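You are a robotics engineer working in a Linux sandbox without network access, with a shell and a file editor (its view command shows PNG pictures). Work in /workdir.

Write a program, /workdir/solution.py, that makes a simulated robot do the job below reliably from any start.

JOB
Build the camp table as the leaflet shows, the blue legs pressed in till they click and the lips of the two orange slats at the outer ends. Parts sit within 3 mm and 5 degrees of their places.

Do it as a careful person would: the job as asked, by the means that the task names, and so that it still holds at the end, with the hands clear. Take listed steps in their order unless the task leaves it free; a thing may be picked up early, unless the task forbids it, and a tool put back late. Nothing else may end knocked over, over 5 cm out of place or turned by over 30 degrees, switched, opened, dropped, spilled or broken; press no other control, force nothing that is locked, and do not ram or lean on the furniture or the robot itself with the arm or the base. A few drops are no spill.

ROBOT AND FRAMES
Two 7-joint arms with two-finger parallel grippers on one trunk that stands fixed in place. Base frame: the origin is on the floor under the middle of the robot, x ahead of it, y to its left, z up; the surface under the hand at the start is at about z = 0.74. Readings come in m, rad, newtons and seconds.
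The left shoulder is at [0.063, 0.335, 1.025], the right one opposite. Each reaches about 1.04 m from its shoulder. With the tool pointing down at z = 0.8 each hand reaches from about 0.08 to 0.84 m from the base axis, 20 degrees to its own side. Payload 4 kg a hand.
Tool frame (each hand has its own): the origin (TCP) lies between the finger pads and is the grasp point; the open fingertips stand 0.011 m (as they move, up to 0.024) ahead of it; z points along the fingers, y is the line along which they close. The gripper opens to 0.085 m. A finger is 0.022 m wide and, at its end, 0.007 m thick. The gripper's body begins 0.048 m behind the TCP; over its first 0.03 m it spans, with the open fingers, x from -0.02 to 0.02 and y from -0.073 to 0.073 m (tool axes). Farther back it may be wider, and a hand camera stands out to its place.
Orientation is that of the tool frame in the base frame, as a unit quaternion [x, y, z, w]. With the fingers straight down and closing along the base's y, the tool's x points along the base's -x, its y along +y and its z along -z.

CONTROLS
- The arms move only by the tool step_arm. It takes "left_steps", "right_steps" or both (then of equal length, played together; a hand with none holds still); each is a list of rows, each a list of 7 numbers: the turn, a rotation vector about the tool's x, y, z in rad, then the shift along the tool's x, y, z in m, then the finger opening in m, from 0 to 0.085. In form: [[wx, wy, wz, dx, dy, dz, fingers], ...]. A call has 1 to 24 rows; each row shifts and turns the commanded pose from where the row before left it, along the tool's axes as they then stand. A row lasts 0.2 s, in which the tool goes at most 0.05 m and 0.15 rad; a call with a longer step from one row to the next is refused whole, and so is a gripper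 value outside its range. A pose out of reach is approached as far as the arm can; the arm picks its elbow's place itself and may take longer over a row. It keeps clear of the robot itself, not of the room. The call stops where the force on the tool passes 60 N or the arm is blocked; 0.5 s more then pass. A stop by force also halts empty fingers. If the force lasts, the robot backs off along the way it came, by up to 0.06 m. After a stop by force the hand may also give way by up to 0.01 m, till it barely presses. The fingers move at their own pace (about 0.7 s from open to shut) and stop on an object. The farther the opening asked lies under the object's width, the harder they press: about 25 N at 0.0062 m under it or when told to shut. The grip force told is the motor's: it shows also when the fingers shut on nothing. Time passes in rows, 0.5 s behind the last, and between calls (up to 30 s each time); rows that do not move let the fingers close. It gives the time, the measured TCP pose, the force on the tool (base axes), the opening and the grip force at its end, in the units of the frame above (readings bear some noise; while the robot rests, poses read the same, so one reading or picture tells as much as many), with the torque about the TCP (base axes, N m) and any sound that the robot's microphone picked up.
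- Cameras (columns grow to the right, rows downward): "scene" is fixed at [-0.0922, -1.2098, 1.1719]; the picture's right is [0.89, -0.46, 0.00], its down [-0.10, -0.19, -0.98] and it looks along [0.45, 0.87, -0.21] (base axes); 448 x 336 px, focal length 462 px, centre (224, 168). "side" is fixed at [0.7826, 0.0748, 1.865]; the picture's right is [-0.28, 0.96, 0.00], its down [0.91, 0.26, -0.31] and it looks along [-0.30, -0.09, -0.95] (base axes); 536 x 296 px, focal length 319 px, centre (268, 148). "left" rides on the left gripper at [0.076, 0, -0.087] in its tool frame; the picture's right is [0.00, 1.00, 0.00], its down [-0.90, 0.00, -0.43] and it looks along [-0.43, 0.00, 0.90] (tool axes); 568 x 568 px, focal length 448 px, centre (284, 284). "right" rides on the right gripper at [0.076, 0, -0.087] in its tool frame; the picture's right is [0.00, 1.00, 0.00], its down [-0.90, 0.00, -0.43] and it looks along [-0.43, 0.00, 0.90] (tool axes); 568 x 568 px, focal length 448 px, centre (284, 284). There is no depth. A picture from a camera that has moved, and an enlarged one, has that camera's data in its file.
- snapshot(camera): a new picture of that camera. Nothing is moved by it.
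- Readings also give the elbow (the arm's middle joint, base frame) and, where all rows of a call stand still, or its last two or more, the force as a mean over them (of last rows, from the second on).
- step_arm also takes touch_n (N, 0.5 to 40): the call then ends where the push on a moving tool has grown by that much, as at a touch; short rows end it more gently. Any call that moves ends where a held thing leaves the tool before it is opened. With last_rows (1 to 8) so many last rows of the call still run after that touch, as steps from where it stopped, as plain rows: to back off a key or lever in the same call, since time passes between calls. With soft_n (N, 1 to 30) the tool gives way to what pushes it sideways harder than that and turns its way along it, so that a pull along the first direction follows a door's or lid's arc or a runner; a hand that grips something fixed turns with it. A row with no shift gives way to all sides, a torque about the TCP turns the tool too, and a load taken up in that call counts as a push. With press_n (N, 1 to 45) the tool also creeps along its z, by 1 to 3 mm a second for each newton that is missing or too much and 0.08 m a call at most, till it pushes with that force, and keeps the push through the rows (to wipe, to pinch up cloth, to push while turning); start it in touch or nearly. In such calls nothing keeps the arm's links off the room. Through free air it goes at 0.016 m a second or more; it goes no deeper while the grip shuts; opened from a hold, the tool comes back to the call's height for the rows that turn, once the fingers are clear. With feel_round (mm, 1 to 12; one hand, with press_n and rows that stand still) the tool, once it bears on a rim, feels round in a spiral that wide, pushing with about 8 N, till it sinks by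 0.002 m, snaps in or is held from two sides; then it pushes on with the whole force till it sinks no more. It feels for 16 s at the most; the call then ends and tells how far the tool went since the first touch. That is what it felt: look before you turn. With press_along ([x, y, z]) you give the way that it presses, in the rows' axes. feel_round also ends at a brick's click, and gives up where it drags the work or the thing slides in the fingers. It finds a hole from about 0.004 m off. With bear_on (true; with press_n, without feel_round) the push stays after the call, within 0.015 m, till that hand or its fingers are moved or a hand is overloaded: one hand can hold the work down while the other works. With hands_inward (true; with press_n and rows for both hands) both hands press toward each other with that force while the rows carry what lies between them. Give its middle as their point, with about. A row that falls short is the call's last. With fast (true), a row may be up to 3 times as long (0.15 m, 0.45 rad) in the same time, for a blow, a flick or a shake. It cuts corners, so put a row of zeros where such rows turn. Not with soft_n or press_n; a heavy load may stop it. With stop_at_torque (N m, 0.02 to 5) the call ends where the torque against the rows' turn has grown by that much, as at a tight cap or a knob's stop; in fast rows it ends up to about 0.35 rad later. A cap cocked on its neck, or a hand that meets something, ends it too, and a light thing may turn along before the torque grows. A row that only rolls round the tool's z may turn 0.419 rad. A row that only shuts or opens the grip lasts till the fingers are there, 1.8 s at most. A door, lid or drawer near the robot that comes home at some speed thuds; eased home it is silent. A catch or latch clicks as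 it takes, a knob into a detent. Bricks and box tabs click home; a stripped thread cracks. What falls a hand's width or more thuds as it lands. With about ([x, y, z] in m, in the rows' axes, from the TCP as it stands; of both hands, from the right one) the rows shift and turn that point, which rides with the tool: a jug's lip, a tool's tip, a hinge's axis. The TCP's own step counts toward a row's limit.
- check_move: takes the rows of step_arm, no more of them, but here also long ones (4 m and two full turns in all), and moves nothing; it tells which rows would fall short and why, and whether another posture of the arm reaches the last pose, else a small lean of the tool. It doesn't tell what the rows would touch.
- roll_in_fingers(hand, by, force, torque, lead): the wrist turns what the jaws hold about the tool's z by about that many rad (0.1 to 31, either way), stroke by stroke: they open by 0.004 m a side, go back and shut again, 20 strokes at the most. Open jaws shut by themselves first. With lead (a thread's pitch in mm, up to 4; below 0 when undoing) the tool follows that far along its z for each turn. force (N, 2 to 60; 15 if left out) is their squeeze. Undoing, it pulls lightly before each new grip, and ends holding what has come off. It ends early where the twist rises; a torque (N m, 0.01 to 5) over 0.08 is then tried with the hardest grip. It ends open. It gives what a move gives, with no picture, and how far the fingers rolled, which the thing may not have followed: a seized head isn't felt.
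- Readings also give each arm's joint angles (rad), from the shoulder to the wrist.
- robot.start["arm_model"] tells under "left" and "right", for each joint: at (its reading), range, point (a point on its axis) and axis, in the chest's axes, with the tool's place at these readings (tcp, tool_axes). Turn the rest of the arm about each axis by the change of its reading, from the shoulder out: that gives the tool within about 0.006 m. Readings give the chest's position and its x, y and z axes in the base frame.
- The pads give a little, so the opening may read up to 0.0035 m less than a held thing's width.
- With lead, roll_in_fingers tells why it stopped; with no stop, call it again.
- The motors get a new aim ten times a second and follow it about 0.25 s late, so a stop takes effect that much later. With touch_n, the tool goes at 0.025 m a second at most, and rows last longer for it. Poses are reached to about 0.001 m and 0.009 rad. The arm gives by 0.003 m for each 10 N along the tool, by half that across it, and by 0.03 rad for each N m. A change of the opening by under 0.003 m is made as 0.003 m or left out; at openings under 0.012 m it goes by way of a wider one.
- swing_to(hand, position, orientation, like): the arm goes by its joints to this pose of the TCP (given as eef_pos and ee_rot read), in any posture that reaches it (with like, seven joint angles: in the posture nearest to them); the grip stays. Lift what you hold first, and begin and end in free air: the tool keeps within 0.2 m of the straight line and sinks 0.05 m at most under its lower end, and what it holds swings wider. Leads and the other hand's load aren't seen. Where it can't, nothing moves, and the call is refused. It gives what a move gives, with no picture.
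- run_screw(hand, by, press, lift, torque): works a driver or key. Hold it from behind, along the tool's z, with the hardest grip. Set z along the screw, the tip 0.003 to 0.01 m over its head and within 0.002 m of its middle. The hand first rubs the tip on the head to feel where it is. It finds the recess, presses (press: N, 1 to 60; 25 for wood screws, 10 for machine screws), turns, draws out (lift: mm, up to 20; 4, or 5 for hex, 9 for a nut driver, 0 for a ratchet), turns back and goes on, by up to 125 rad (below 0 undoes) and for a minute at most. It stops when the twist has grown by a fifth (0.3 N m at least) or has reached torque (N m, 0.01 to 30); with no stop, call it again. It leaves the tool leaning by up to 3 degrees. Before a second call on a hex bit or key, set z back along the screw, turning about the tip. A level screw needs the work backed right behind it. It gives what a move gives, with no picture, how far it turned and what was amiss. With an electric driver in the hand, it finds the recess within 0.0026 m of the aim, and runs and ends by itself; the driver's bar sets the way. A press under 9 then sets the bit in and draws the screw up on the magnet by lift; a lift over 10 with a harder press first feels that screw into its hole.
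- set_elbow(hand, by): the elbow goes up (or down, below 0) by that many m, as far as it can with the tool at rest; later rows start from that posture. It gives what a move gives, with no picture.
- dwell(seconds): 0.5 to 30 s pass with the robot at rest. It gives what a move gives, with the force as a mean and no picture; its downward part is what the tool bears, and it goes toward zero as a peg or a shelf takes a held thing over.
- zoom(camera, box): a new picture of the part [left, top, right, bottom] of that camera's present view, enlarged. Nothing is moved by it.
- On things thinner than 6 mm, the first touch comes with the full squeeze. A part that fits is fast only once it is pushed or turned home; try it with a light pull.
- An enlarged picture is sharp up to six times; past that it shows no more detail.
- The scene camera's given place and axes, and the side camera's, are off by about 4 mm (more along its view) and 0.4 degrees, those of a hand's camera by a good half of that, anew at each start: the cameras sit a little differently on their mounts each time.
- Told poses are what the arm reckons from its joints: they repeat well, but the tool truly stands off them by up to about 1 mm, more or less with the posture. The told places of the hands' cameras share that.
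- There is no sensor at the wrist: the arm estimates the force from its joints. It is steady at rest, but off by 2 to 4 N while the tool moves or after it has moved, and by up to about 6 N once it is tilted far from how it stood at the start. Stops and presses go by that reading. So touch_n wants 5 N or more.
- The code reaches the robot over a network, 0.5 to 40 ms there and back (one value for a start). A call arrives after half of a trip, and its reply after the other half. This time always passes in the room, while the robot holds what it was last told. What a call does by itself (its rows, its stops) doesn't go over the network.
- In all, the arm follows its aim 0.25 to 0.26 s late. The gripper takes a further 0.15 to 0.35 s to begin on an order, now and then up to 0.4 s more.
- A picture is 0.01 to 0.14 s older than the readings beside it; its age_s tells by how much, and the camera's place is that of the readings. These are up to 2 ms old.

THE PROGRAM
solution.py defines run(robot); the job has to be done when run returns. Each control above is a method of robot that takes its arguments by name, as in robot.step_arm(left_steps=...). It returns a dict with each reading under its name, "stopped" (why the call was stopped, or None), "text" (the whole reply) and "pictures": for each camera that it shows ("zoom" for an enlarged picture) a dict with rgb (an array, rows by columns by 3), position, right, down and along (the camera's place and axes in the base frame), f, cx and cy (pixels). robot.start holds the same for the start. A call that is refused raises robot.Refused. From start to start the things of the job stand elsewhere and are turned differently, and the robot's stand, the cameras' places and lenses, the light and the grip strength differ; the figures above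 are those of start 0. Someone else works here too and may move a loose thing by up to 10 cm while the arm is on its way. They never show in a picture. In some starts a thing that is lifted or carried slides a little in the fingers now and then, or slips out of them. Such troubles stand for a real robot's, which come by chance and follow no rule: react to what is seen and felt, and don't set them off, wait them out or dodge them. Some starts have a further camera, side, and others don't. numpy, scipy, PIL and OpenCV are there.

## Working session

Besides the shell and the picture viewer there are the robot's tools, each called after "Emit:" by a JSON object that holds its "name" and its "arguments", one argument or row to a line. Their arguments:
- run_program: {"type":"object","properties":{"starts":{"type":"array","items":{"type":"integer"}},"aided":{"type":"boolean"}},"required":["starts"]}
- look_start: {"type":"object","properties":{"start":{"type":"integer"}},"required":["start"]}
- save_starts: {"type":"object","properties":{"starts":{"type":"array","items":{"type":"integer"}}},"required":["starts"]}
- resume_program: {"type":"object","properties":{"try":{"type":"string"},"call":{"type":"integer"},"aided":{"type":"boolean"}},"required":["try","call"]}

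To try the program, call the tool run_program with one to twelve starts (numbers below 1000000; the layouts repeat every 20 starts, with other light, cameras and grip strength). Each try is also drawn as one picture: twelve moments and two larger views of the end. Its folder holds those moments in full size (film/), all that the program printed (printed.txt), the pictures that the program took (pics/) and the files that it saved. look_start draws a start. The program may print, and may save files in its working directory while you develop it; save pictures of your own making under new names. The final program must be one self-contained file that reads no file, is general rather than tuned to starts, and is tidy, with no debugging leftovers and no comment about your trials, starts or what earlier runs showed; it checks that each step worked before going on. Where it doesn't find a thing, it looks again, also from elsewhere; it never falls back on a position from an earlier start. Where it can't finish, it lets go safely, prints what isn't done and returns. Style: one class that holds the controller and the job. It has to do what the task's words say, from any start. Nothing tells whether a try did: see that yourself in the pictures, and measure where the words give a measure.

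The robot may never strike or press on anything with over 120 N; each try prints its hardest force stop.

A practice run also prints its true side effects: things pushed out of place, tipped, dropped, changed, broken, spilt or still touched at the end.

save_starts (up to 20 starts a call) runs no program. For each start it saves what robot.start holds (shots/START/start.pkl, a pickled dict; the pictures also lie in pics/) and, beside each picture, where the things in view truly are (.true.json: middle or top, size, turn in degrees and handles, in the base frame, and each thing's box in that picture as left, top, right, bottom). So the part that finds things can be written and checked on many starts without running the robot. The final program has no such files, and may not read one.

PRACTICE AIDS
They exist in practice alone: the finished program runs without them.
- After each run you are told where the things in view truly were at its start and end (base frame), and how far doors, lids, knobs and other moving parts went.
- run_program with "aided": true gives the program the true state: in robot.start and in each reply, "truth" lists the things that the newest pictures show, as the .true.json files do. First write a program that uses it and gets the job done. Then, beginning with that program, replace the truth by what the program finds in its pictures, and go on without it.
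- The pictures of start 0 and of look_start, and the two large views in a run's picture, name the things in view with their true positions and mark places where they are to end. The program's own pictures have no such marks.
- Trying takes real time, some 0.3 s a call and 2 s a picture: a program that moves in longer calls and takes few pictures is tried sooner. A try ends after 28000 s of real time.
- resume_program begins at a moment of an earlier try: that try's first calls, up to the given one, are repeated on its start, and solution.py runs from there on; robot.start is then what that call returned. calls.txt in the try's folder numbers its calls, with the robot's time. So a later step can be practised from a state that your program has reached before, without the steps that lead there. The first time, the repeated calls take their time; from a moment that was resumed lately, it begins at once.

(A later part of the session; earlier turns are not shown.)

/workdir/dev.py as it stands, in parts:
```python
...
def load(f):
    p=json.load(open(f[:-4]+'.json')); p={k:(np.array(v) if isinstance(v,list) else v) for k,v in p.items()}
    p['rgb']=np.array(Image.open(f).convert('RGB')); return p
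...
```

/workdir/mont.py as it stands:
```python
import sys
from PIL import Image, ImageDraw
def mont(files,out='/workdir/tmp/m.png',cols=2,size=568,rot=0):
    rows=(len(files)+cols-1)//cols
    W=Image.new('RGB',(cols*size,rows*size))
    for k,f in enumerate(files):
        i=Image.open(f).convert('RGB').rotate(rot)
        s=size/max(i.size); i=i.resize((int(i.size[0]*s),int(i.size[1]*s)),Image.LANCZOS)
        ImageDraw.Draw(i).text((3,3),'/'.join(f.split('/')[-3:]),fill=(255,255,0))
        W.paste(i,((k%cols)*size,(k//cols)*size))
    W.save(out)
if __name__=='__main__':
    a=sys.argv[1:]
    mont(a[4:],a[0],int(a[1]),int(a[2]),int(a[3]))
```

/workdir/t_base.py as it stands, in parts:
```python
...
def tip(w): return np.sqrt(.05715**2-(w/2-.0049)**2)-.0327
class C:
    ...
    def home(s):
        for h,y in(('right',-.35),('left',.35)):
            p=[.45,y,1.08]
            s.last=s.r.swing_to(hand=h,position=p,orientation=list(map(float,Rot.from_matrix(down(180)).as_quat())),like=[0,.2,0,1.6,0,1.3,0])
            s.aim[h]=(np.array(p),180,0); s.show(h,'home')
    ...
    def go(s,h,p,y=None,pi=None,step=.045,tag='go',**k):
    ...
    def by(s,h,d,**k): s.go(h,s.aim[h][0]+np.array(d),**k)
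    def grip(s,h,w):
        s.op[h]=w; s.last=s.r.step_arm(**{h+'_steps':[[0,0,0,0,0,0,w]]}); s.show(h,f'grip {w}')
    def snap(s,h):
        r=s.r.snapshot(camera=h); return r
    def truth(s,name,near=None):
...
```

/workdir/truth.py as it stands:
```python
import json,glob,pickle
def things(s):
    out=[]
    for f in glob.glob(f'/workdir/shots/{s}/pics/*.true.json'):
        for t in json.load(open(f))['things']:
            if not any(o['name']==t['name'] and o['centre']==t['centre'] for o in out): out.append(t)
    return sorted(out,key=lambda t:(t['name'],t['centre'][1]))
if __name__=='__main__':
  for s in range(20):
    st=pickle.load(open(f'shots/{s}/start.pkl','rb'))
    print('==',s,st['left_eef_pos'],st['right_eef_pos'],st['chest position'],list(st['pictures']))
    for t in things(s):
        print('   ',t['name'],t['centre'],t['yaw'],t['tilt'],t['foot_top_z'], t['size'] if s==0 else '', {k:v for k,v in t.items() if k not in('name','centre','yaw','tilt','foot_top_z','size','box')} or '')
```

View /workdir/tmp/m.png

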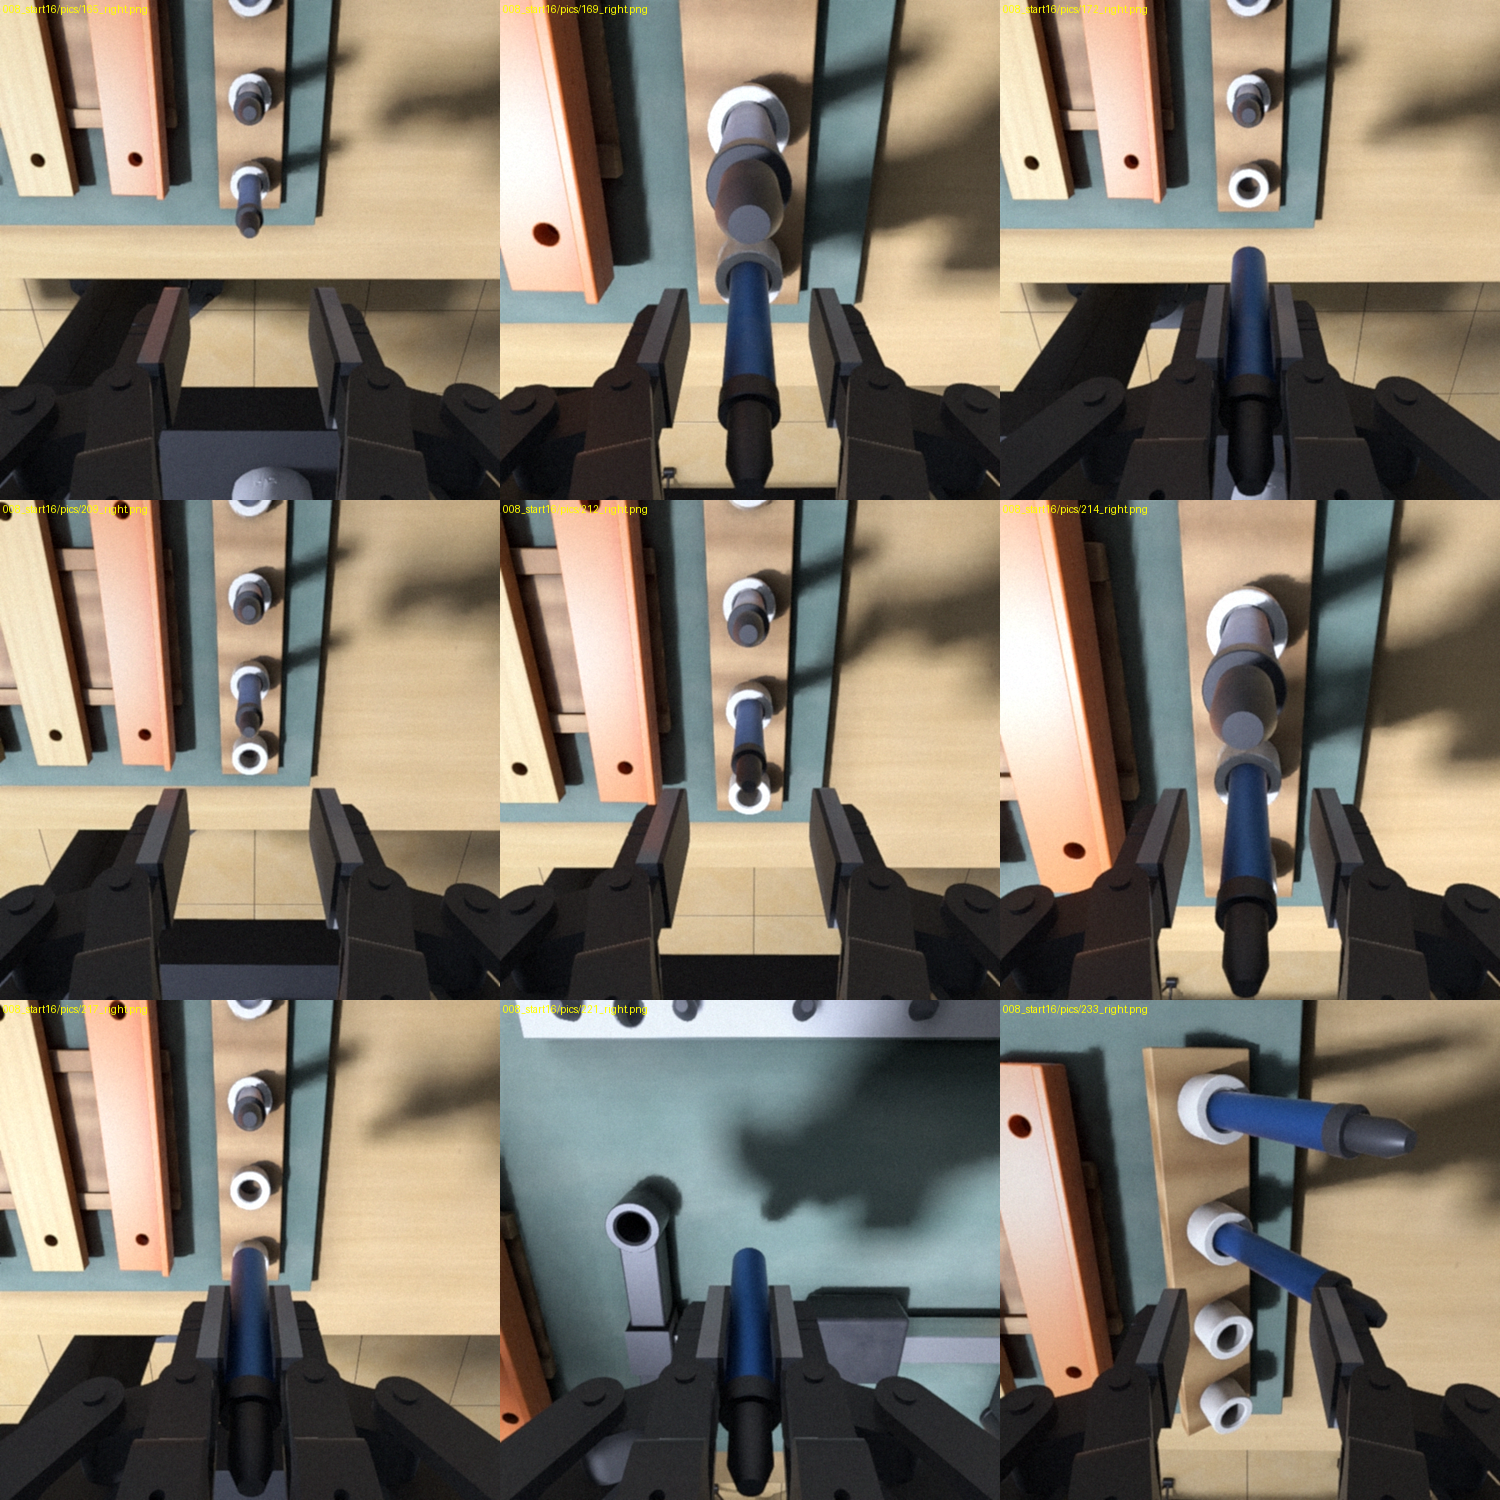

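```bash
cd /workdir/runs/008_start16; head -c 1500 printed.txt; ls film; for k in 217 221 224 233; do python3 -c "
import json;d=json.load(open('pics/${k}_right.json'));print(d)"; done; head -20 calls.txt; grep -n "21[0-9] \|22[0-9] " calls.txt | head -30
```

```text
00_0s.png
01_22s.png
02_44s.png
03_62s.png
04_80s.png
05_101s.png
06_126s.png
07_152s.png
08_179s.png
09_199s.png
10_236s.png
11_247s.png
{'position': [0.5754, -0.3053, 1.0295], 'right': [0.0022, -1.0, -0.0032], 'down': [-0.901, -0.0033, 0.4339], 'along': [-0.4339, 0.002, -0.901], 'f': 448.1, 'cx': 284.0, 'cy': 284.0, 'age_s': 0.025}
{'position': [0.648, 0.1461, 0.9388], 'right': [0.0018, -1.0, -0.0046], 'down': [-0.9017, -0.0036, 0.4325], 'along': [-0.4326, 0.0034, -0.9016], 'f': 448.1, 'cx': 284.0, 'cy': 284.0, 'age_s': 0.032}
{'position': [0.6499, 0.1463, 0.8987], 'right': [0.0007, -1.0, -0.0072], 'down': [-0.9068, -0.0037, 0.4216], 'along': [-0.4216, 0.0062, -0.9068], 'f': 448.1, 'cx': 284.0, 'cy': 284.0, 'age_s': 0.034}
{'position': [0.6254, -0.3341, 0.9525], 'right': [0.0035, -0.9999, -0.0102], 'down': [-0.9037, -0.0075, 0.4283], 'along': [-0.4283, 0.0077, -0.9036], 'f': 448.1, 'cx': 284.0, 'cy': 284.0, 'age_s': 0.039}
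1 8.1 s swing_to
2 15.8 s swing_to
3 18.2 s step_arm
4 18.2 s snapshot
5 19.1 s step_arm
6 19.2 s snapshot
7 19.2 s snapshot
8 20.1 s step_arm
9 20.2 s snapshot
10 21.8 s step_arm
11 22.6 s step_arm
12 22.6 s snapshot
13 23.9 s step_arm
14 25.0 s step_arm
15 25.7 s step_arm
16 26.4 s step_arm
17 27.2 s step_arm
18 29.7 s step_arm
19 31.9 s step_arm
20 32.7 s step_arm
210:210 207.7 s step_arm
211:211 208.9 s step_arm
212:212 208.9 s snapshot
213:213 211.1 s step_arm
214:214 212.3 s step_arm
215:215 212.4 s snapshot
216:216 216.1 s step_arm
217:217 218.9 s step_arm
218:218 218.9 s snapshot
219:219 218.9 s snapshot
220:220 219.0 s snapshot
221:221 219.7 s step_arm
222:222 221.0 s step_arm
223:223 223.1 s step_arm
224:224 223.2 s snapshot
225:225 223.2 s snapshot
226:226 225.3 s step_arm
227:227 225.4 s snapshot
228:228 227.1 s step_arm
229:229 227.1 s snapshot
```

```bash
cd /workdir
python3 -c "
from truth import things
for t in things(16): print(t['name'],t['centre'],t['yaw'])"
cat > t2.py <<'E'
def run(robot):
    c=C(robot); S=robot.start
    for h in('left','right'): c.aim[h]=(np.array(S[h+'_eef_pos']),180,0)
    X,Y=.51,.096
    zc=.760+tip(0)
    c.op={'left':0,'right':0}
    c.go('left',[X,Y+.135,.95],180); c.go('right',[X,Y-.135,.95],180)
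    c.go('left',[X,Y+.135,zc]); c.go('right',[X,Y-.135,zc])
    c.by('left',[0,-.011,0],step=.003)
    c.by('right',[0,.017,0],step=.002,touch_n=6)
    c.by('right',[0,-.01,0]); c.by('left',[0,.01,0]); c.by('left',[0,0,.15]); c.by('right',[0,0,.15]); c.go('left',[X,.45,.95])
    sp=c.truth('spine'); sk=[c.truth('skid',[X,Y+s*.1]) for s in(1,-1)]
    h='right'; Q=[]
    for k,(i,e,pi,yw) in enumerate(((1,-1,0,180),(1,1,0,180),(0,-1,20,220),(0,1,25,220))):
        t=c.truth('skid',sk[i]['centre'])
        a=np.radians(t['yaw']+90); q=np.array(t['centre'][:2])+e*.07*np.array([np.cos(a),np.sin(a)]); Q.append(q)
        p=[.444+.055*k,-.304]
        c.op[h]=.04; c.go(h,[*p,.95],180,pi); c.go(h,[*p,.824],step=.02); c.snap(h); c.grip(h,0); c.by(h,[0,0,.12],tag='lift'); c.snap(h)
        c.go(h,[*q,.944],yw); c.go(h,[*q,.853],tag='hover'); c.snap(h)
        c.go(h,[*q,.818],step=.004,tag='in')
        for j in range(10):
            c.by(h,[0,0,-.003 if j else -.008],tag='press')
            if c.last.get('heard') or c.last['right_contact_force'][2]>28: break
        c.truth('leg',q); c.by(h,[0,0,c.last['right_eef_pos'][2]-c.aim[h][0][2]],tag='relax')
        c.grip(h,.03); c.go(h,[*q,.96]); c.truth('leg',q)
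    c.go(h,[X,Y-.1,1.0],180,0); c.snap(h)
    c.truth('spine'); [c.truth('skid',[X,Y+s*.1]) for s in(1,-1)]
    c.go(h,[X,-.35,1.0],180,0)
    h='left'
    for k,(i,j) in enumerate(((0,2),(1,3))):
        a,b=[np.array(c.truth('leg',Q[m])['centre'][:2]) for m in(i,j)]
        t=c.truth('rail',[X+.15+.03*k,Y]); p=np.array(t['centre'][:2]); yw=270+((t['yaw']-90+90)%180-90)
        yt=180+np.degrees(np.arctan2(*(b-a)[::-1])); q=(a+b)/2
        c.op[h]=.04; c.go(h,[*p,.97],yw,0,tag='over'); c.snap(h); c.go(h,[*p,.83]); c.snap(h); c.go(h,[*p,.758+tip(.018)],step=.01,tag='down'); c.grip(h,0); c.by(h,[0,0,.15],tag='lift'); c.snap(h)
        c.go(h,[*q,.93],yt); c.snap(h); z=.839+.003+tip(.018); c.go(h,[*q,z+.022],tag='hover'); c.snap(h)
        for m in range(12):
            c.by(h,[0,0,-.003],tag='in')
            if c.last[h+'_contact_force'][2]>14: break
        c.truth('rail',q); c.by(h,[0,0,c.last[h+'_eef_pos'][2]-c.aim[h][0][2]],tag='relax')
        c.grip(h,.035); c.go(h,[*q,.97]); c.snap(h); c.truth('rail',q)
    r=[np.array(c.truth('rail',[X+s*.07,Y])['centre'][:2]) for s in(-1,1)]; q0=(r[0]+r[1])/2
    for k,y in enumerate((.259,.327)):
        t=c.truth('slat',[X,Y+y]); p=np.array(t['centre'][:2]); yw=180+((t['yaw']+90+90)%180-90)
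        q=q0+[0,.042*k]; zg=.775-.006+tip(.038)
        c.op[h]=.05; c.go(h,[*p,.97],yw,0,tag='over'); c.go(h,[*p,.85]); c.snap(h); c.go(h,[*p,zg],step=.01,tag='down'); c.grip(h,0); c.by(h,[0,0,.15],tag='lift'); c.snap(h)
        c.go(h,[*q,.95],180); c.snap(h); z=zg+.857-.763; c.go(h,[*q,z+.018],tag='hover'); c.snap(h)
        for m in range(10):
            c.by(h,[0,0,-.003],tag='in')
            if c.last[h+'_contact_force'][2]>12: break
        c.truth('slat',q); c.by(h,[0,0,c.last[h+'_eef_pos'][2]-c.aim[h][0][2]],tag='relax')
        c.grip(h,.046); c.go(h,[*q,.97]); c.snap(h); c.truth('slat',q)
E
cat t_base.py t2.py > solution.py
```

```text
bamboo slat [0.529, -0.163, 0.769] -90.0
bamboo slat [0.529, -0.095, 0.769] -90.0
bamboo slat [0.529, 0.355, 0.769] -90.0
bamboo slat [0.529, 0.423, 0.769] -90.0
bamboo slat [0.529, 0.491, 0.769] -90.0
black table skid [0.73, -0.314, 0.767] -162.0
black table skid [0.698, 0.441, 0.767] -13.0
blue table leg [0.444, -0.304, 0.813] -90.0
blue table leg [0.499, -0.304, 0.813] -90.0
blue table leg [0.554, -0.304, 0.813] -90.0
blue table leg [0.609, -0.304, 0.813] -90.0
orange edge slat [0.529, -0.231, 0.773] -90.0
orange edge slat [0.529, 0.287, 0.773] -90.0
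pegged table rail [0.664, 0.086, 0.77] -90.0
pegged table rail [0.714, 0.086, 0.77] -90.0
table spine [0.488, 0.072, 0.767] 16.0
```

Emit:
{"name": "resume_program", "arguments": {
  "try": "007_start16",
  "call": 124,
  "aided": true
}}

```text
start 16: the program ran to its end; ended at 312 s after 214 calls; force stops 0; side effects: none; picture: runs/009_start16/film.png
truly, at the start (base frame, m): table spine middle [0.488, 0.072, 0.767], turned 16.0 degrees; black table skid middle [0.698, 0.441, 0.767], turned -13.0 degrees; pegged table rail middle [0.664, 0.086, 0.77], turned -90.0 degrees; black table skid middle [0.73, -0.314, 0.767], turned -162.0 degrees; pegged table rail middle [0.714, 0.086, 0.77], turned -90.0 degrees; bamboo slat middle [0.529, 0.491, 0.769], turned -90.0 degrees; bamboo slat middle [0.529, 0.423, 0.769], turned -90.0 degrees; bamboo slat middle [0.529, 0.355, 0.769], turned -90.0 degrees; bamboo slat middle [0.529, -0.095, 0.769], turned -90.0 degrees; bamboo slat middle [0.529, -0.163, 0.769], turned -90.0 degrees; orange edge slat middle [0.529, 0.287, 0.773], turned -90.0 degrees; orange edge slat middle [0.529, -0.231, 0.773], turned -90.0 degrees; blue table leg middle [0.444, -0.304, 0.813], turned -90.0 degrees; blue table leg middle [0.499, -0.304, 0.813], turned -90.0 degrees; blue table leg middle [0.554, -0.304, 0.813], turned -90.0 degrees; blue table leg middle [0.609, -0.304, 0.813], turned -90.0 degrees
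truly, at the end (base frame, m): table spine middle [0.509, 0.09, 0.767], turned 91.0 degrees; black table skid middle [0.508, 0.195, 0.767], turned -90.0 degrees; pegged table rail middle [0.661, 0.087, 0.77], turned -89.0 degrees; black table skid middle [0.511, -0.015, 0.767], turned -90.0 degrees; pegged table rail middle [0.548, 0.09, 0.778], turned -89.0 degrees; bamboo slat middle [0.529, 0.491, 0.769], turned -90.0 degrees; bamboo slat middle [0.548, 0.132, 0.799], turned -90.0 degrees; bamboo slat middle [0.548, 0.09, 0.799], turned -90.0 degrees; bamboo slat middle [0.529, -0.095, 0.769], turned -90.0 degrees; bamboo slat middle [0.529, -0.163, 0.769], turned -90.0 degrees; orange edge slat middle [0.529, 0.287, 0.773], turned -90.0 degrees; orange edge slat middle [0.53, -0.23, 0.773], turned -91.0 degrees; blue table leg middle [0.441, -0.016, 0.808], turned -90.0 degrees; blue table leg middle [0.581, -0.014, 0.808], turned -89.0 degrees; blue table leg middle [0.438, 0.195, 0.808], turned -50.0 degrees; blue table leg middle [0.578, 0.196, 0.808], turned -50.0 degrees
```

```bash
cd /workdir; cut -c1-170 runs/009_start16/log.txt | grep -v "^grip\|^relax" | head -120
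```

```text
go r [0.5098, -0.0362, 0.7843] [ -0.2 -14.2   0.1] F [1.8, -1.1, -0.1] T [0.23, 0.31, -0.04] 0.0 33.6 stopped in row 6 (right hand): the force on the tool changed by as m
   truth table spine [0.51, 0.092, 0.767] 90.0 0 [0.755, 0.779]
   truth black table skid [0.51, 0.197, 0.767] -90.0 0 [0.755, 0.779]
   truth black table skid [0.511, -0.013, 0.767] -90.0 0 [0.755, 0.779]
   truth black table skid [0.511, -0.013, 0.767] -90.0 0 [0.755, 0.779]
lift r [0.4443, -0.3051, 0.9442] [ 0.3 -1.1  0.2] F [2.1, -1.5, -0.2] T [0.26, 0.35, -0.06] 0.014 43.0  
hover r [0.4408, -0.0133, 0.8528] [-0.2 -0.3 -0.2] F [0.6, -2.2, 0.0] T [0.33, 0.03, -0.06] 0.014 43.3  
in r [0.441, -0.0135, 0.8196] [ 0.  -0.5  1.6] F [1.2, -2.4, 2.8] T [0.24, 0.29, 0.03] 0.014 42.7  
press r [0.4414, -0.0128, 0.8181] [0.4 0.2 8.1] F [-0.8, -3.7, 15.5] T [0.02, 0.39, -0.02] 0.014 42.6  {'heard': 'snap'}
   truth blue table leg [0.441, -0.013, 0.808] -90.0 0 [0.759, 0.856]
   truth blue table leg [0.441, -0.014, 0.808] -90.0 0 [0.759, 0.856]
   truth black table skid [0.511, -0.013, 0.767] -90.0 0 [0.755, 0.779]
lift r [0.4996, -0.3052, 0.9441] [ 0.6 -1.2  0.1] F [1.9, -1.9, -0.6] T [0.32, 0.33, -0.13] 0.014 42.6  
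hover r [0.5817, -0.0137, 0.8536] [ 0.7 -0.7  0.6] F [2.7, -1.6, -0.4] T [0.23, 0.24, -0.09] 0.014 42.7  
in r [0.581, -0.0137, 0.8192] [ 0.  -0.7  1.2] F [0.6, 0.2, 3.4] T [-0.03, 0.07, -0.06] 0.014 42.4  
press r [0.5815, -0.0131, 0.8189] [ 0.5 -0.1  8.9] F [-2.1, -1.6, 14.0] T [-0.16, 0.31, -0.08] 0.014 42.8  
press r [0.5815, -0.0131, 0.818] [ 0.5 -0.1 11. ] F [-1.7, -2.3, 17.2] T [-0.16, 0.4, -0.08] 0.014 42.5  {'heard': 'snap'}
   truth blue table leg [0.581, -0.013, 0.808] -90.0 0 [0.759, 0.856]
   truth blue table leg [0.58, -0.013, 0.808] -90.0 0 [0.759, 0.856]
   truth black table skid [0.51, 0.197, 0.767] -90.0 0 [0.755, 0.779]
lift r [0.5545, -0.3045, 0.9444] [ 0.5 -0.5  0.4] F [2.1, -1.1, -2.5] T [0.15, 0.1, 0.0] 0.014 42.7  
hover r [0.4394, 0.1961, 0.8538] [-0.6 -0.9  0.8] F [0.9, -1.2, 0.4] T [0.13, 0.04, -0.11] 0.014 42.8  
in r [0.4397, 0.1969, 0.82] [-0.3 -0.1  2. ] F [2.1, -0.6, 3.6] T [0.03, 0.36, -0.04] 0.014 42.7  
press r [0.44, 0.1972, 0.8197] [0.  0.2 9.7] F [-0.7, -3.3, 13.3] T [-0.09, 0.4, -0.07] 0.014 42.8  
press r [0.4408, 0.1977, 0.819] [ 0.8  0.7 12. ] F [0.6, -3.4, 13.0] T [0.09, 0.28, -0.03] 0.014 42.6  {'heard': 'snap'}
   truth blue table leg [0.44, 0.197, 0.808] -50.0 1 [0.759, 0.856]
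   truth blue table leg [0.439, 0.196, 0.808] -50.0 0 [0.759, 0.856]
   truth black table skid [0.509, 0.196, 0.767] -89.0 0 [0.755, 0.779]
lift r [0.609, -0.3046, 0.944] [ 0.  -0.6  0. ] F [2.0, -0.5, -1.4] T [0.05, 0.1, -0.05] 0.014 42.7  
hover r [0.5786, 0.1968, 0.8533] [-0.4 -0.4  0.3] F [0.9, -0.4, -0.5] T [0.11, 0.02, -0.08] 0.014 43.0  
in r [0.579, 0.1972, 0.8189] [ 0.  -0.   0.9] F [1.4, -1.3, 1.2] T [0.12, 0.19, 0.03] 0.014 42.5  
press r [0.5799, 0.1983, 0.8178] [0.9 1.1 7.8] F [0.2, -1.7, 8.3] T [-0.05, 0.2, -0.02] 0.014 42.1  
press r [0.5804, 0.1986, 0.8175] [ 1.4  1.4 10.5] F [-0.9, -1.5, 10.6] T [-0.07, 0.09, -0.05] 0.014 42.8  
press r [0.5807, 0.1985, 0.8172] [ 1.7  1.3 13.2] F [-1.5, -2.6, 14.1] T [-0.12, 0.12, -0.04] 0.014 43.3  
press r [0.5811, 0.1991, 0.817] [ 2.1  1.9 16. ] F [-2.8, -4.3, 16.6] T [-0.02, 0.01, -0.03] 0.014 42.9  
press r [0.5816, 0.1995, 0.8161] [ 2.6  2.3 18.1] F [-3.0, -5.1, 19.3] T [-0.04, 0.06, -0.01] 0.014 43.4  {'heard': 'snap'}
   truth blue table leg [0.58, 0.198, 0.807] -50.0 2 [0.759, 0.856]
   truth blue table leg [0.577, 0.196, 0.808] -50.0 0 [0.759, 0.856]
   truth table spine [0.509, 0.09, 0.767] 91.0 0 [0.755, 0.779]
   truth black table skid [0.507, 0.195, 0.767] -90.0 0 [0.755, 0.779]
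   truth black table skid [0.51, -0.015, 0.767] -89.0 0 [0.755, 0.779]
   truth blue table leg [0.44, -0.016, 0.808] -90.0 0 [0.759, 0.856]
   truth blue table leg [0.437, 0.195, 0.808] -50.0 0 [0.759, 0.856]
   truth pegged table rail [0.664, 0.086, 0.77] -90.0 0 [0.755, 0.785]
over l [0.6649, 0.0868, 0.9708] [0.9 0.8 0.8] F [1.3, 1.9, -0.4] T [-0.33, 0.29, -0.22] 0.04 0.0  
down l [0.6652, 0.0875, 0.7838] [1.2 1.5 1.5] F [-1.0, 2.1, -0.8] T [-0.52, -0.23, 0.05] 0.04 0.1  
lift l [0.6642, 0.0869, 0.9257] [ 0.2  0.9 -6.6] F [-0.3, 0.6, -2.1] T [-0.01, -0.05, -0.05] 0.0 34.4 stopped in row 4 (left hand): the held thing left the tool; the comm
hover l [0.4388, 0.089, 0.8879] [ 0.3 -0.5 -0.4] F [0.3, 1.6, -0.5] T [-0.4, 0.23, -0.02] 0.0 34.4  
in l [0.4393, 0.0888, 0.8846] [ 0.8 -0.7 -0.7] F [0.7, 1.3, -0.1] T [-0.36, 0.26, 0.07] 0.0 34.5  
in l [0.4393, 0.0887, 0.8821] [ 0.8 -0.8 -0.2] F [0.8, 1.4, 0.1] T [-0.29, 0.3, 0.07] 0.0 35.1  
in l [0.4392, 0.0889, 0.8787] [ 0.7 -0.6 -0.6] F [0.4, 1.4, 0.4] T [-0.37, 0.26, -0.1] 0.0 34.9  
in l [0.4394, 0.0889, 0.8764] [ 0.9 -0.6  0.1] F [0.7, 0.8, 0.2] T [-0.16, 0.35, 0.0] 0.0 34.5  
in l [0.4396, 0.0886, 0.873] [ 1.1 -0.9 -0.3] F [0.3, 0.7, 0.2] T [-0.18, 0.33, -0.01] 0.0 34.6  
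in l [0.4398, 0.0887, 0.8698] [ 1.3 -0.8 -0.5] F [0.7, 1.1, -0.1] T [-0.03, 0.46, 0.03] 0.0 34.7  
in l [0.4393, 0.0895, 0.8667] [ 0.8  0.  -0.6] F [-0.4, 1.3, -0.8] T [-0.26, 0.27, 0.0] 0.0 35.0  
in l [0.4396, 0.0894, 0.8638] [ 1.1 -0.1 -0.5] F [-0.4, 1.5, -0.4] T [-0.27, 0.16, -0.07] 0.0 34.7  
in l [0.4397, 0.0893, 0.8606] [ 1.2 -0.2 -0.7] F [-0.4, 0.8, -0.4] T [-0.32, 0.05, -0.01] 0.0 34.6  
in l [0.4396, 0.0893, 0.8583] [ 1.1 -0.2 -0. ] F [0.1, 0.4, -0.4] T [-0.14, 0.08, -0.05] 0.0 34.3  
in l [0.4397, 0.0894, 0.8548] [ 1.2 -0.1 -0.5] F [0.1, 0.8, -0.9] T [-0.26, 0.16, -0.08] 0.0 33.7  
in l [0.4397, 0.0891, 0.8524] [ 1.2 -0.4  0.1] F [0.2, 0.5, -0.8] T [-0.35, 0.3, -0.12] 0.0 34.2  
   truth pegged table rail [0.661, 0.087, 0.77] -89.0 0 [0.755, 0.785]
   truth pegged table rail [0.661, 0.087, 0.77] -89.0 0 [0.755, 0.785]
   truth blue table leg [0.58, -0.014, 0.808] -89.0 0 [0.759, 0.856]
   truth blue table leg [0.577, 0.196, 0.808] -50.0 0 [0.759, 0.856]
   truth pegged table rail [0.714, 0.086, 0.77] -90.0 0 [0.755, 0.785]
over l [0.7055, 0.086, 0.9693] [-8.5  0.  -0.7] F [-0.5, 1.0, 0.2] T [-0.26, 0.02, 0.06] 0.04 0.0  
down l [0.7057, 0.0861, 0.7816] [-8.3  0.1 -0.7] F [0.1, 1.6, -0.1] T [-0.45, 0.22, 0.0] 0.04 0.1  
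lift l [0.7049, 0.0858, 0.9316] [-9.1 -0.2 -0.7] F [0.0, 0.9, -2.1] T [-0.21, 0.26, -0.09] 0.0179 43.0  
hover l [0.5697, 0.0907, 0.8868] [-8.8 -0.3 -1.5] F [0.0, 0.3, -0.7] T [-0.21, 0.16, -0.07] 0.0179 43.4  
in l [0.5703, 0.0909, 0.8843] [-8.2 -0.1 -1. ] F [0.0, 0.3, -0.5] T [-0.32, 0.14, -0.09] 0.0179 43.1  
in l [0.5705, 0.091, 0.8831] [-8.   0.   0.8] F [-0.6, -0.1, 2.9] T [-0.18, 0.12, -0.2] 0.0179 42.6  
in l [0.5707, 0.0908, 0.883] [-7.8 -0.2  3.7] F [-1.8, 0.2, 7.0] T [-0.12, 0.1, -0.16] 0.0179 42.9  
in l [0.5708, 0.0905, 0.883] [-7.7 -0.5  6.7] F [-1.7, 0.7, 11.4] T [-0.06, 0.04, -0.11] 0.0179 43.1  
in l [0.5711, 0.0903, 0.883] [-7.4 -0.7  9.7] F [-2.2, 0.4, 15.3] T [0.0, 0.06, -0.09] 0.0179 42.5  
   truth pegged table rail [0.572, 0.09, 0.871] -89.0 1 [0.856, 0.886]
   truth pegged table rail [0.548, 0.09, 0.778] -89.0 180 [0.763, 0.793]
   truth pegged table rail [0.548, 0.09, 0.778] -89.0 180 [0.763, 0.793]
   truth pegged table rail [0.548, 0.09, 0.778] -89.0 180 [0.763, 0.793]
   truth bamboo slat [0.529, 0.355, 0.769] -90.0 0 [0.763, 0.775]
over l [0.5199, 0.3551, 0.9693] [-9.1  0.1 -0.7] F [-0.9, 0.0, -0.1] T [-0.16, 0.09, -0.15] 0.0499 0.1  
down l [0.5206, 0.3556, 0.7914] [-8.4  0.6 -0.3] F [0.7, 1.3, 0.2] T [-0.12, 0.23, 0.03] 0.0499 0.0  
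lift l [0.5192, 0.3547, 0.9415] [-9.8 -0.3 -0.2] F [0.9, 0.6, -2.0] T [-0.3, 0.22, -0.01] 0.038 42.0  
hover l [0.5396, 0.0897, 0.9028] [-8.4 -0.3 -0.9] F [0.3, 0.8, 1.1] T [-0.29, 0.29, -0.08] 0.038 42.2  
in l [0.5395, 0.0897, 0.9001] [-8.5 -0.3 -0.6] F [-0.3, 0.1, 1.0] T [-0.07, 0.28, -0.12] 0.038 42.5  
in l [0.5395, 0.0898, 0.8971] [-8.5 -0.2 -0.6] F [0.0, 0.5, 1.1] T [-0.21, 0.18, -0.06] 0.038 42.2  
in l [0.5397, 0.0896, 0.8937] [-8.3 -0.4 -1. ] F [-0.3, 1.1, 0.2] T [-0.28, 0.08, -0.08] 0.038 41.8  
in l [0.5396, 0.0899, 0.8911] [-8.4 -0.1 -0.6] F [-0.3, 1.0, 0.1] T [-0.23, 0.22, 0.02] 0.038 42.1  
in l [0.5394, 0.0898, 0.8877] [-8.6 -0.2 -1. ] F [-0.3, 0.9, -0.2] T [-0.24, 0.32, 0.09] 0.038 42.6  
in l [0.5395, 0.0898, 0.8845] [-8.5 -0.2 -1.2] F [0.0, 0.6, -0.6] T [-0.16, 0.24, 0.17] 0.038 42.2  
in l [0.5399, 0.0894, 0.8821] [-8.1 -0.6 -0.6] F [0.4, 0.3, -0.2] T [-0.05, 0.39, 0.13] 0.038 42.0  
in l [0.5399, 0.0895, 0.8788] [-8.1 -0.5 -0.9] F [-0.2, 0.6, -0.6] T [-0.14, 0.06, 0.07] 0.038 41.9  
in l [0.5395, 0.0895, 0.8757] [-8.5 -0.5 -1. ] F [0.6, 0.3, -0.4] T [-0.12, 0.07, 0.07] 0.038 42.3  
in l [0.5395, 0.0899, 0.8729] [-8.5 -0.1 -0.8] F [1.0, 0.5, -0.7] T [-0.1, 0.27, 0.08] 0.038 42.1  
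   truth bamboo slat [0.548, 0.09, 0.85] -90.0 0 [0.844, 0.857]
   truth bamboo slat [0.548, 0.09, 0.799] -90.0 0 [0.793, 0.805]
   truth bamboo slat [0.529, 0.423, 0.769] -90.0 0 [0.763, 0.775]
over l [0.5195, 0.423, 0.9701] [-9.5  0.   0.1] F [0.0, -0.1, -0.8] T [-0.16, 0.12, 0.03] 0.0499 0.0  
down l [0.5204, 0.423, 0.7923] [-8.6  0.   0.6] F [-0.8, 0.5, 0.1] T [-0.16, 0.03, -0.06] 0.0499 0.2  
lift l [0.5197, 0.4224, 0.9423] [-9.3 -0.6  0.6] F [0.5, 1.0, -1.4] T [-0.16, 0.23, -0.16] 0.038 43.1  
hover l [0.5391, 0.1313, 0.9032] [-8.9 -0.7 -0.5] F [0.2, 0.6, -1.1] T [-0.1, 0.12, -0.01] 0.038 43.4  
in l [0.5393, 0.1316, 0.8993] [-8.7 -0.4 -1.4] F [0.5, 0.7, -1.2] T [-0.1, 0.24, -0.04] 0.038 42.6  
in l [0.5392, 0.1315, 0.8967] [-8.8 -0.5 -1. ] F [-0.2, 0.6, -0.6] T [-0.27, 0.12, 0.01] 0.038 42.5  
in l [0.5395, 0.1316, 0.8943] [-8.5 -0.4 -0.4] F [-0.4, 0.5, -1.1] T [-0.25, 0.18, 0.02] 0.038 42.9  
in l [0.5394, 0.1314, 0.8913] [-8.6 -0.6 -0.4] F [-0.4, 0.9, -1.0] T [-0.28, 0.23, 0.01] 0.038 42.7  
in l [0.5397, 0.1313, 0.8882] [-8.3 -0.7 -0.5] F [0.2, -0.1, -1.9] T [-0.16, 0.13, 0.0] 0.038 42.8  
in l [0.5396, 0.1315, 0.8855] [-8.4 -0.5 -0.2] F [-0.1, -0.1, -1.7] T [-0.09, 0.05, -0.02] 0.038 43.0  
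in l [0.5396, 0.1314, 0.8824] [-8.4 -0.6 -0.3] F [0.0, 0.8, -1.4] T [-0.3, 0.22, 0.01] 0.038 42.5  
in l [0.5391, 0.1314, 0.8787] [-8.9 -0.6 -1. ] F [0.3, 0.7, -1.1] T [-0.08, 0.09, 0.04] 0.038 43.2  
in l [0.5392, 0.1316, 0.8763] [-8.8 -0.4 -0.4] F [0.5, 0.7, -1.8] T [-0.22, 0.17, -0.03] 0.038 42.7  
in l [0.5393, 0.1317, 0.8733] [-8.7 -0.3 -0.4] F [0.6, 0.6, -1.4] T [-0.2, 0.03, -0.01] 0.038 43.2  
   truth bamboo slat [0.548, 0.132, 0.85] -90.0 0 [0.844, 0.856]
   truth bamboo slat [0.548, 0.132, 0.799] -90.0 0 [0.793, 0.805]
```

```bash
cd /workdir
ls runs/005_start20/pics/*.png; for f in runs/005_start20/pics/*.json; do python3 -c "
import json;d=json.load(open('$f'));print('$f'[-16:],d['position'],d['along'])"; done; python3 mont.py tmp/m.png 4 420 0 $(ls runs/005_start20/pics/*_{left,right}.png | head -8) $(ls runs/005_start27/pics/*_{left,right}.png | head -4)
```

```text
runs/005_start20/pics/000_left.png
runs/005_start20/pics/000_right.png
runs/005_start20/pics/000_scene.png
runs/005_start20/pics/000_side.png
runs/005_start20/pics/003_left.png
runs/005_start20/pics/004_right.png
runs/005_start20/pics/006_left.png
runs/005_start20/pics/007_right.png
runs/005_start20/pics/010_left.png
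runs/005_start20/pics/012_left.png
cs/000_left.json [0.3794, 0.0708, 1.1553] [0.4307, 0.0011, -0.9026]
s/000_right.json [0.3601, -0.4328, 1.1954] [0.4305, 0.0007, -0.9026]
s/000_scene.json [0.2051, 0.9019, 1.2305] [0.2795, -0.8677, -0.411]
cs/000_side.json [0.8042, -0.0675, 1.8475] [-0.3829, -0.0145, -0.9237]
cs/003_left.json [0.4515, 0.3297, 1.2118] [-0.0023, -0.001, -1.0]
s/004_right.json [0.4516, -0.2709, 1.2098] [-0.0073, 0.0009, -1.0]
cs/006_left.json [0.681, 0.3306, 1.2119] [-0.0084, -0.0021, -1.0]
s/007_right.json [0.6811, -0.2713, 1.2102] [-0.0072, 0.0018, -1.0]
cs/010_left.json [0.6821, 0.0319, 1.2122] [-0.0082, -0.0033, -1.0]
cs/012_left.json [0.4534, 0.0298, 1.2118] [-0.0085, -0.0027, -1.0]
```

View /workdir/tmp/m.png

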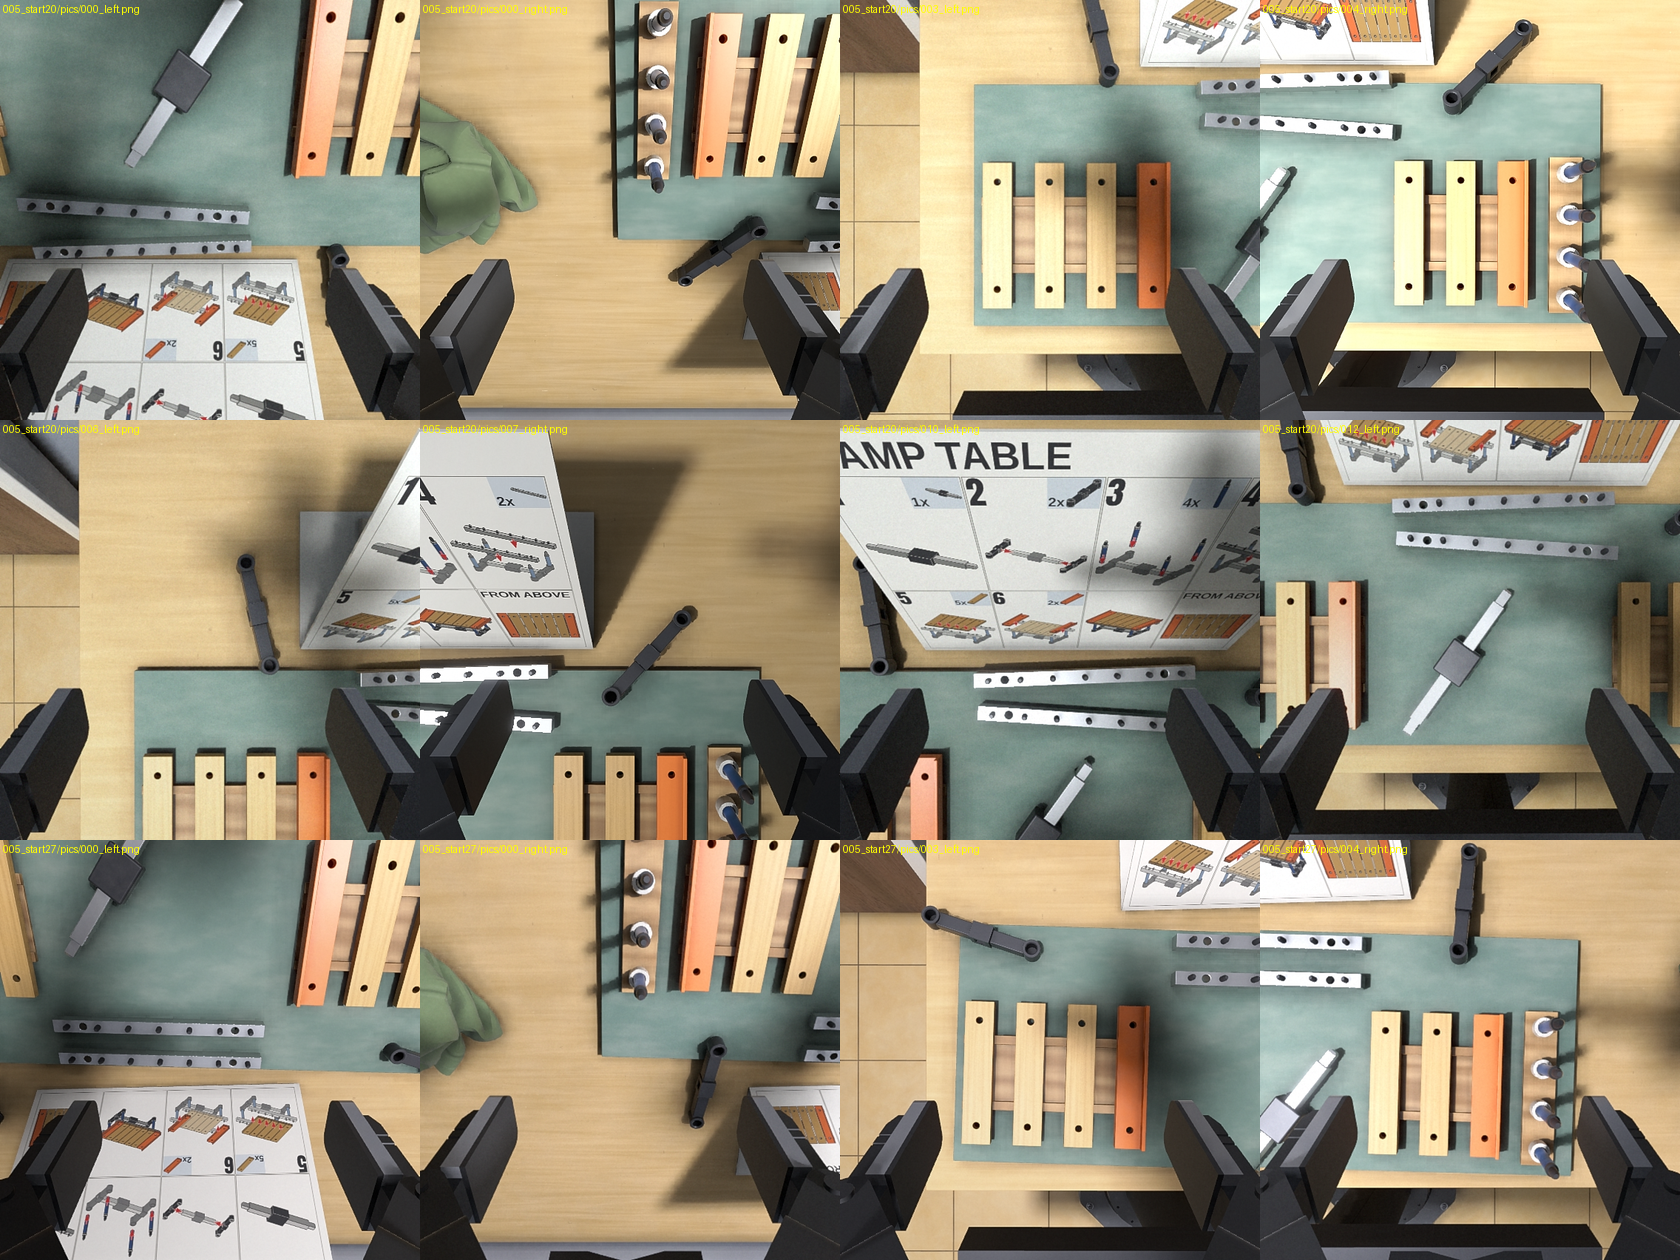

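```bash
cd /workdir; python3 -c "
from truth import things
import numpy as np
for s in range(20):
    T=things(s); f=lambda n:[t for t in T if n in t['name']]
    o=f('orange'); c=np.mean([t['centre'] for t in o],0) if o else None
    print(s,'c',np.round(c[:2],3),'sk',[(t['centre'][0],t['centre'][1],int(t['yaw']),t['tilt']) for t in f('skid')],'sp',[(t['centre'][0],t['centre'][1],int(t['yaw'])) for t in f('spine')],'r',[(t['centre'][0],t['centre'][1],int(t['yaw']),t['tilt']) for t in f('rail')])
"
cat > t3.py <<'E'
def run(robot):
    c=C(robot); c.home()
    for h,pts in(('right',[(.42,-.30),(.66,-.30)]),('left',[(.42,.34),(.66,.34),(.66,.02),(.42,.02)])):
        for p in pts:
            c.go(h,[*p,1.10],180,25); c.snap(h)
        if h=='right': c.go(h,[.42,-.45,1.10],180,0)
E
cat t_base.py t3.py > solution.py
```

```text
0 c [ 0.418 -0.068] sk [(0.641, -0.294, 48, 11), (0.699, 0.263, -78, 6)] sp [(0.408, 0.043, -36)] r [(0.561, -0.023, -94, 0), (0.618, -0.018, -88, 0)]
1 c [ 0.564 -0.051] sk [(0.804, -0.368, -100, 7), (0.768, 0.396, 87, 0)] sp [(0.542, -0.038, -47)] r [(0.699, 0.006, -90, 0), (0.749, 0.006, -90, 0)]
2 c [ 0.452 -0.045] sk [(0.694, -0.32, -179, 90), (0.683, 0.315, 3, 0)] sp [(0.429, -0.079, 176)] r [(0.586, 0.013, -90, 0), (0.636, 0.014, -90, 0)]
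3 c [0.56  0.043] sk [(0.83, -0.196, -120, 6), (0.823, 0.437, -101, 7)] sp [(0.534, 0.044, 35)] r [(0.787, 0.038, 91, 90), (0.695, 0.099, -91, 0)]
4 c [ 0.525 -0.13 ] sk [(0.753, -0.462, -54, 10), (0.722, 0.339, -102, 0)] sp [(0.487, -0.141, -160)] r [(0.66, -0.072, -90, 0), (0.71, -0.072, -90, 0)]
5 c [0.468 0.032] sk [(0.72, -0.241, 15, 0), (0.686, 0.357, 112, 10)] sp [(0.443, 0.098, -122)] r [(0.603, 0.09, -90, 0), (0.653, 0.09, -90, 0)]
6 c [0.559 0.041] sk [(0.787, -0.209, 32, 14), (0.821, 0.424, 68, 6)] sp [(0.528, 0.067, 32)] r [(0.693, 0.102, -89, 0), (0.743, 0.103, -89, 0)]
7 c [ 0.406 -0.035] sk [(0.646, -0.264, 84, 7), (0.606, 0.424, 162, 0)] sp [(0.354, -0.017, 142)] r [(0.593, 0.018, -92, 0), (0.543, 0.019, -92, 0)]
8 c [ 0.369 -0.116] sk [(0.607, -0.412, -95, 8), (0.541, 0.327, -28, 0)] sp [(0.359, -0.017, -92)] r [(0.504, -0.057, -90, 0), (0.539, -0.045, 89, 0)]
9 c [ 0.364 -0.008] sk [(0.585, -0.344, -179, 0), (0.605, 0.378, -178, 0)] sp [(0.309, 0.044, 119)] r [(0.55, 0.044, -92, 0), (0.5, 0.046, -92, 0)]
10 c [ 0.551 -0.082] sk [(0.793, -0.378, -177, 0), (0.827, 0.322, -85, 6)] sp [(0.501, -0.009, 56)] r [(0.738, -0.029, -92, 0), (0.688, -0.027, -92, 0)]
11 c [ 0.578 -0.003] sk [(0.803, -0.303, 129, 10), (0.824, 0.388, -110, 7)] sp [(0.547, 0.037, 148)] r [(0.713, 0.055, -90, 0), (0.763, 0.055, -90, 0)]
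12 c [ 0.464 -0.113] sk [(0.652, -0.413, -58, 0), (0.632, 0.306, -169, 0)] sp [(0.411, -0.127, 178)] r [(0.651, -0.061, -92, 0), (0.601, -0.059, -92, 0)]
13 c [0.518 0.032] sk [(0.778, -0.208, 130, 7), (0.786, 0.41, 54, 7)] sp [(0.551, 0.105, -108)] r [(0.653, 0.09, -90, 0), (0.703, 0.09, -90, 0)]
14 c [ 0.368 -0.018] sk [(0.641, -0.264, -66, 6), (0.586, 0.277, 90, 9)] sp [(0.357, 0.01, 150)] r [(0.503, 0.04, -90, 0), (0.553, 0.04, -90, 0)]
15 c [ 0.452 -0.052] sk [(0.652, -0.381, -169, 0), (0.713, 0.27, -82, 6)] sp [(0.397, 0.033, 83)] r [(0.587, 0.007, -90, 0), (0.637, 0.007, -90, 0)]
16 c [0.529 0.028] sk [(0.73, -0.314, -162, 0), (0.698, 0.441, -13, 0)] sp [(0.488, 0.072, 16)] r [(0.664, 0.086, -90, 0), (0.714, 0.086, -90, 0)]
17 c [ 0.468 -0.018] sk [(0.688, -0.274, 79, 9), (0.705, 0.412, 170, 0)] sp [(0.464, 0.017, -105)] r [(0.658, -0.004, 88, 0), (0.603, 0.04, -90, 0)]
18 c [ 0.514 -0.105] sk [(0.769, -0.384, -112, 7), (0.688, 0.316, -5, 0)] sp [(0.587, -0.041, 64)] r [(0.699, -0.046, -90, 0), (0.414, -0.033, -113, 0)]
19 c [0.356 0.021] sk [(0.524, -0.357, 151, 0), (0.618, 0.445, -170, 0)] sp [(0.279, 0.106, 116)] r [(0.492, -0.121, -91, 0), (0.548, 0.133, -96, 0)]
```

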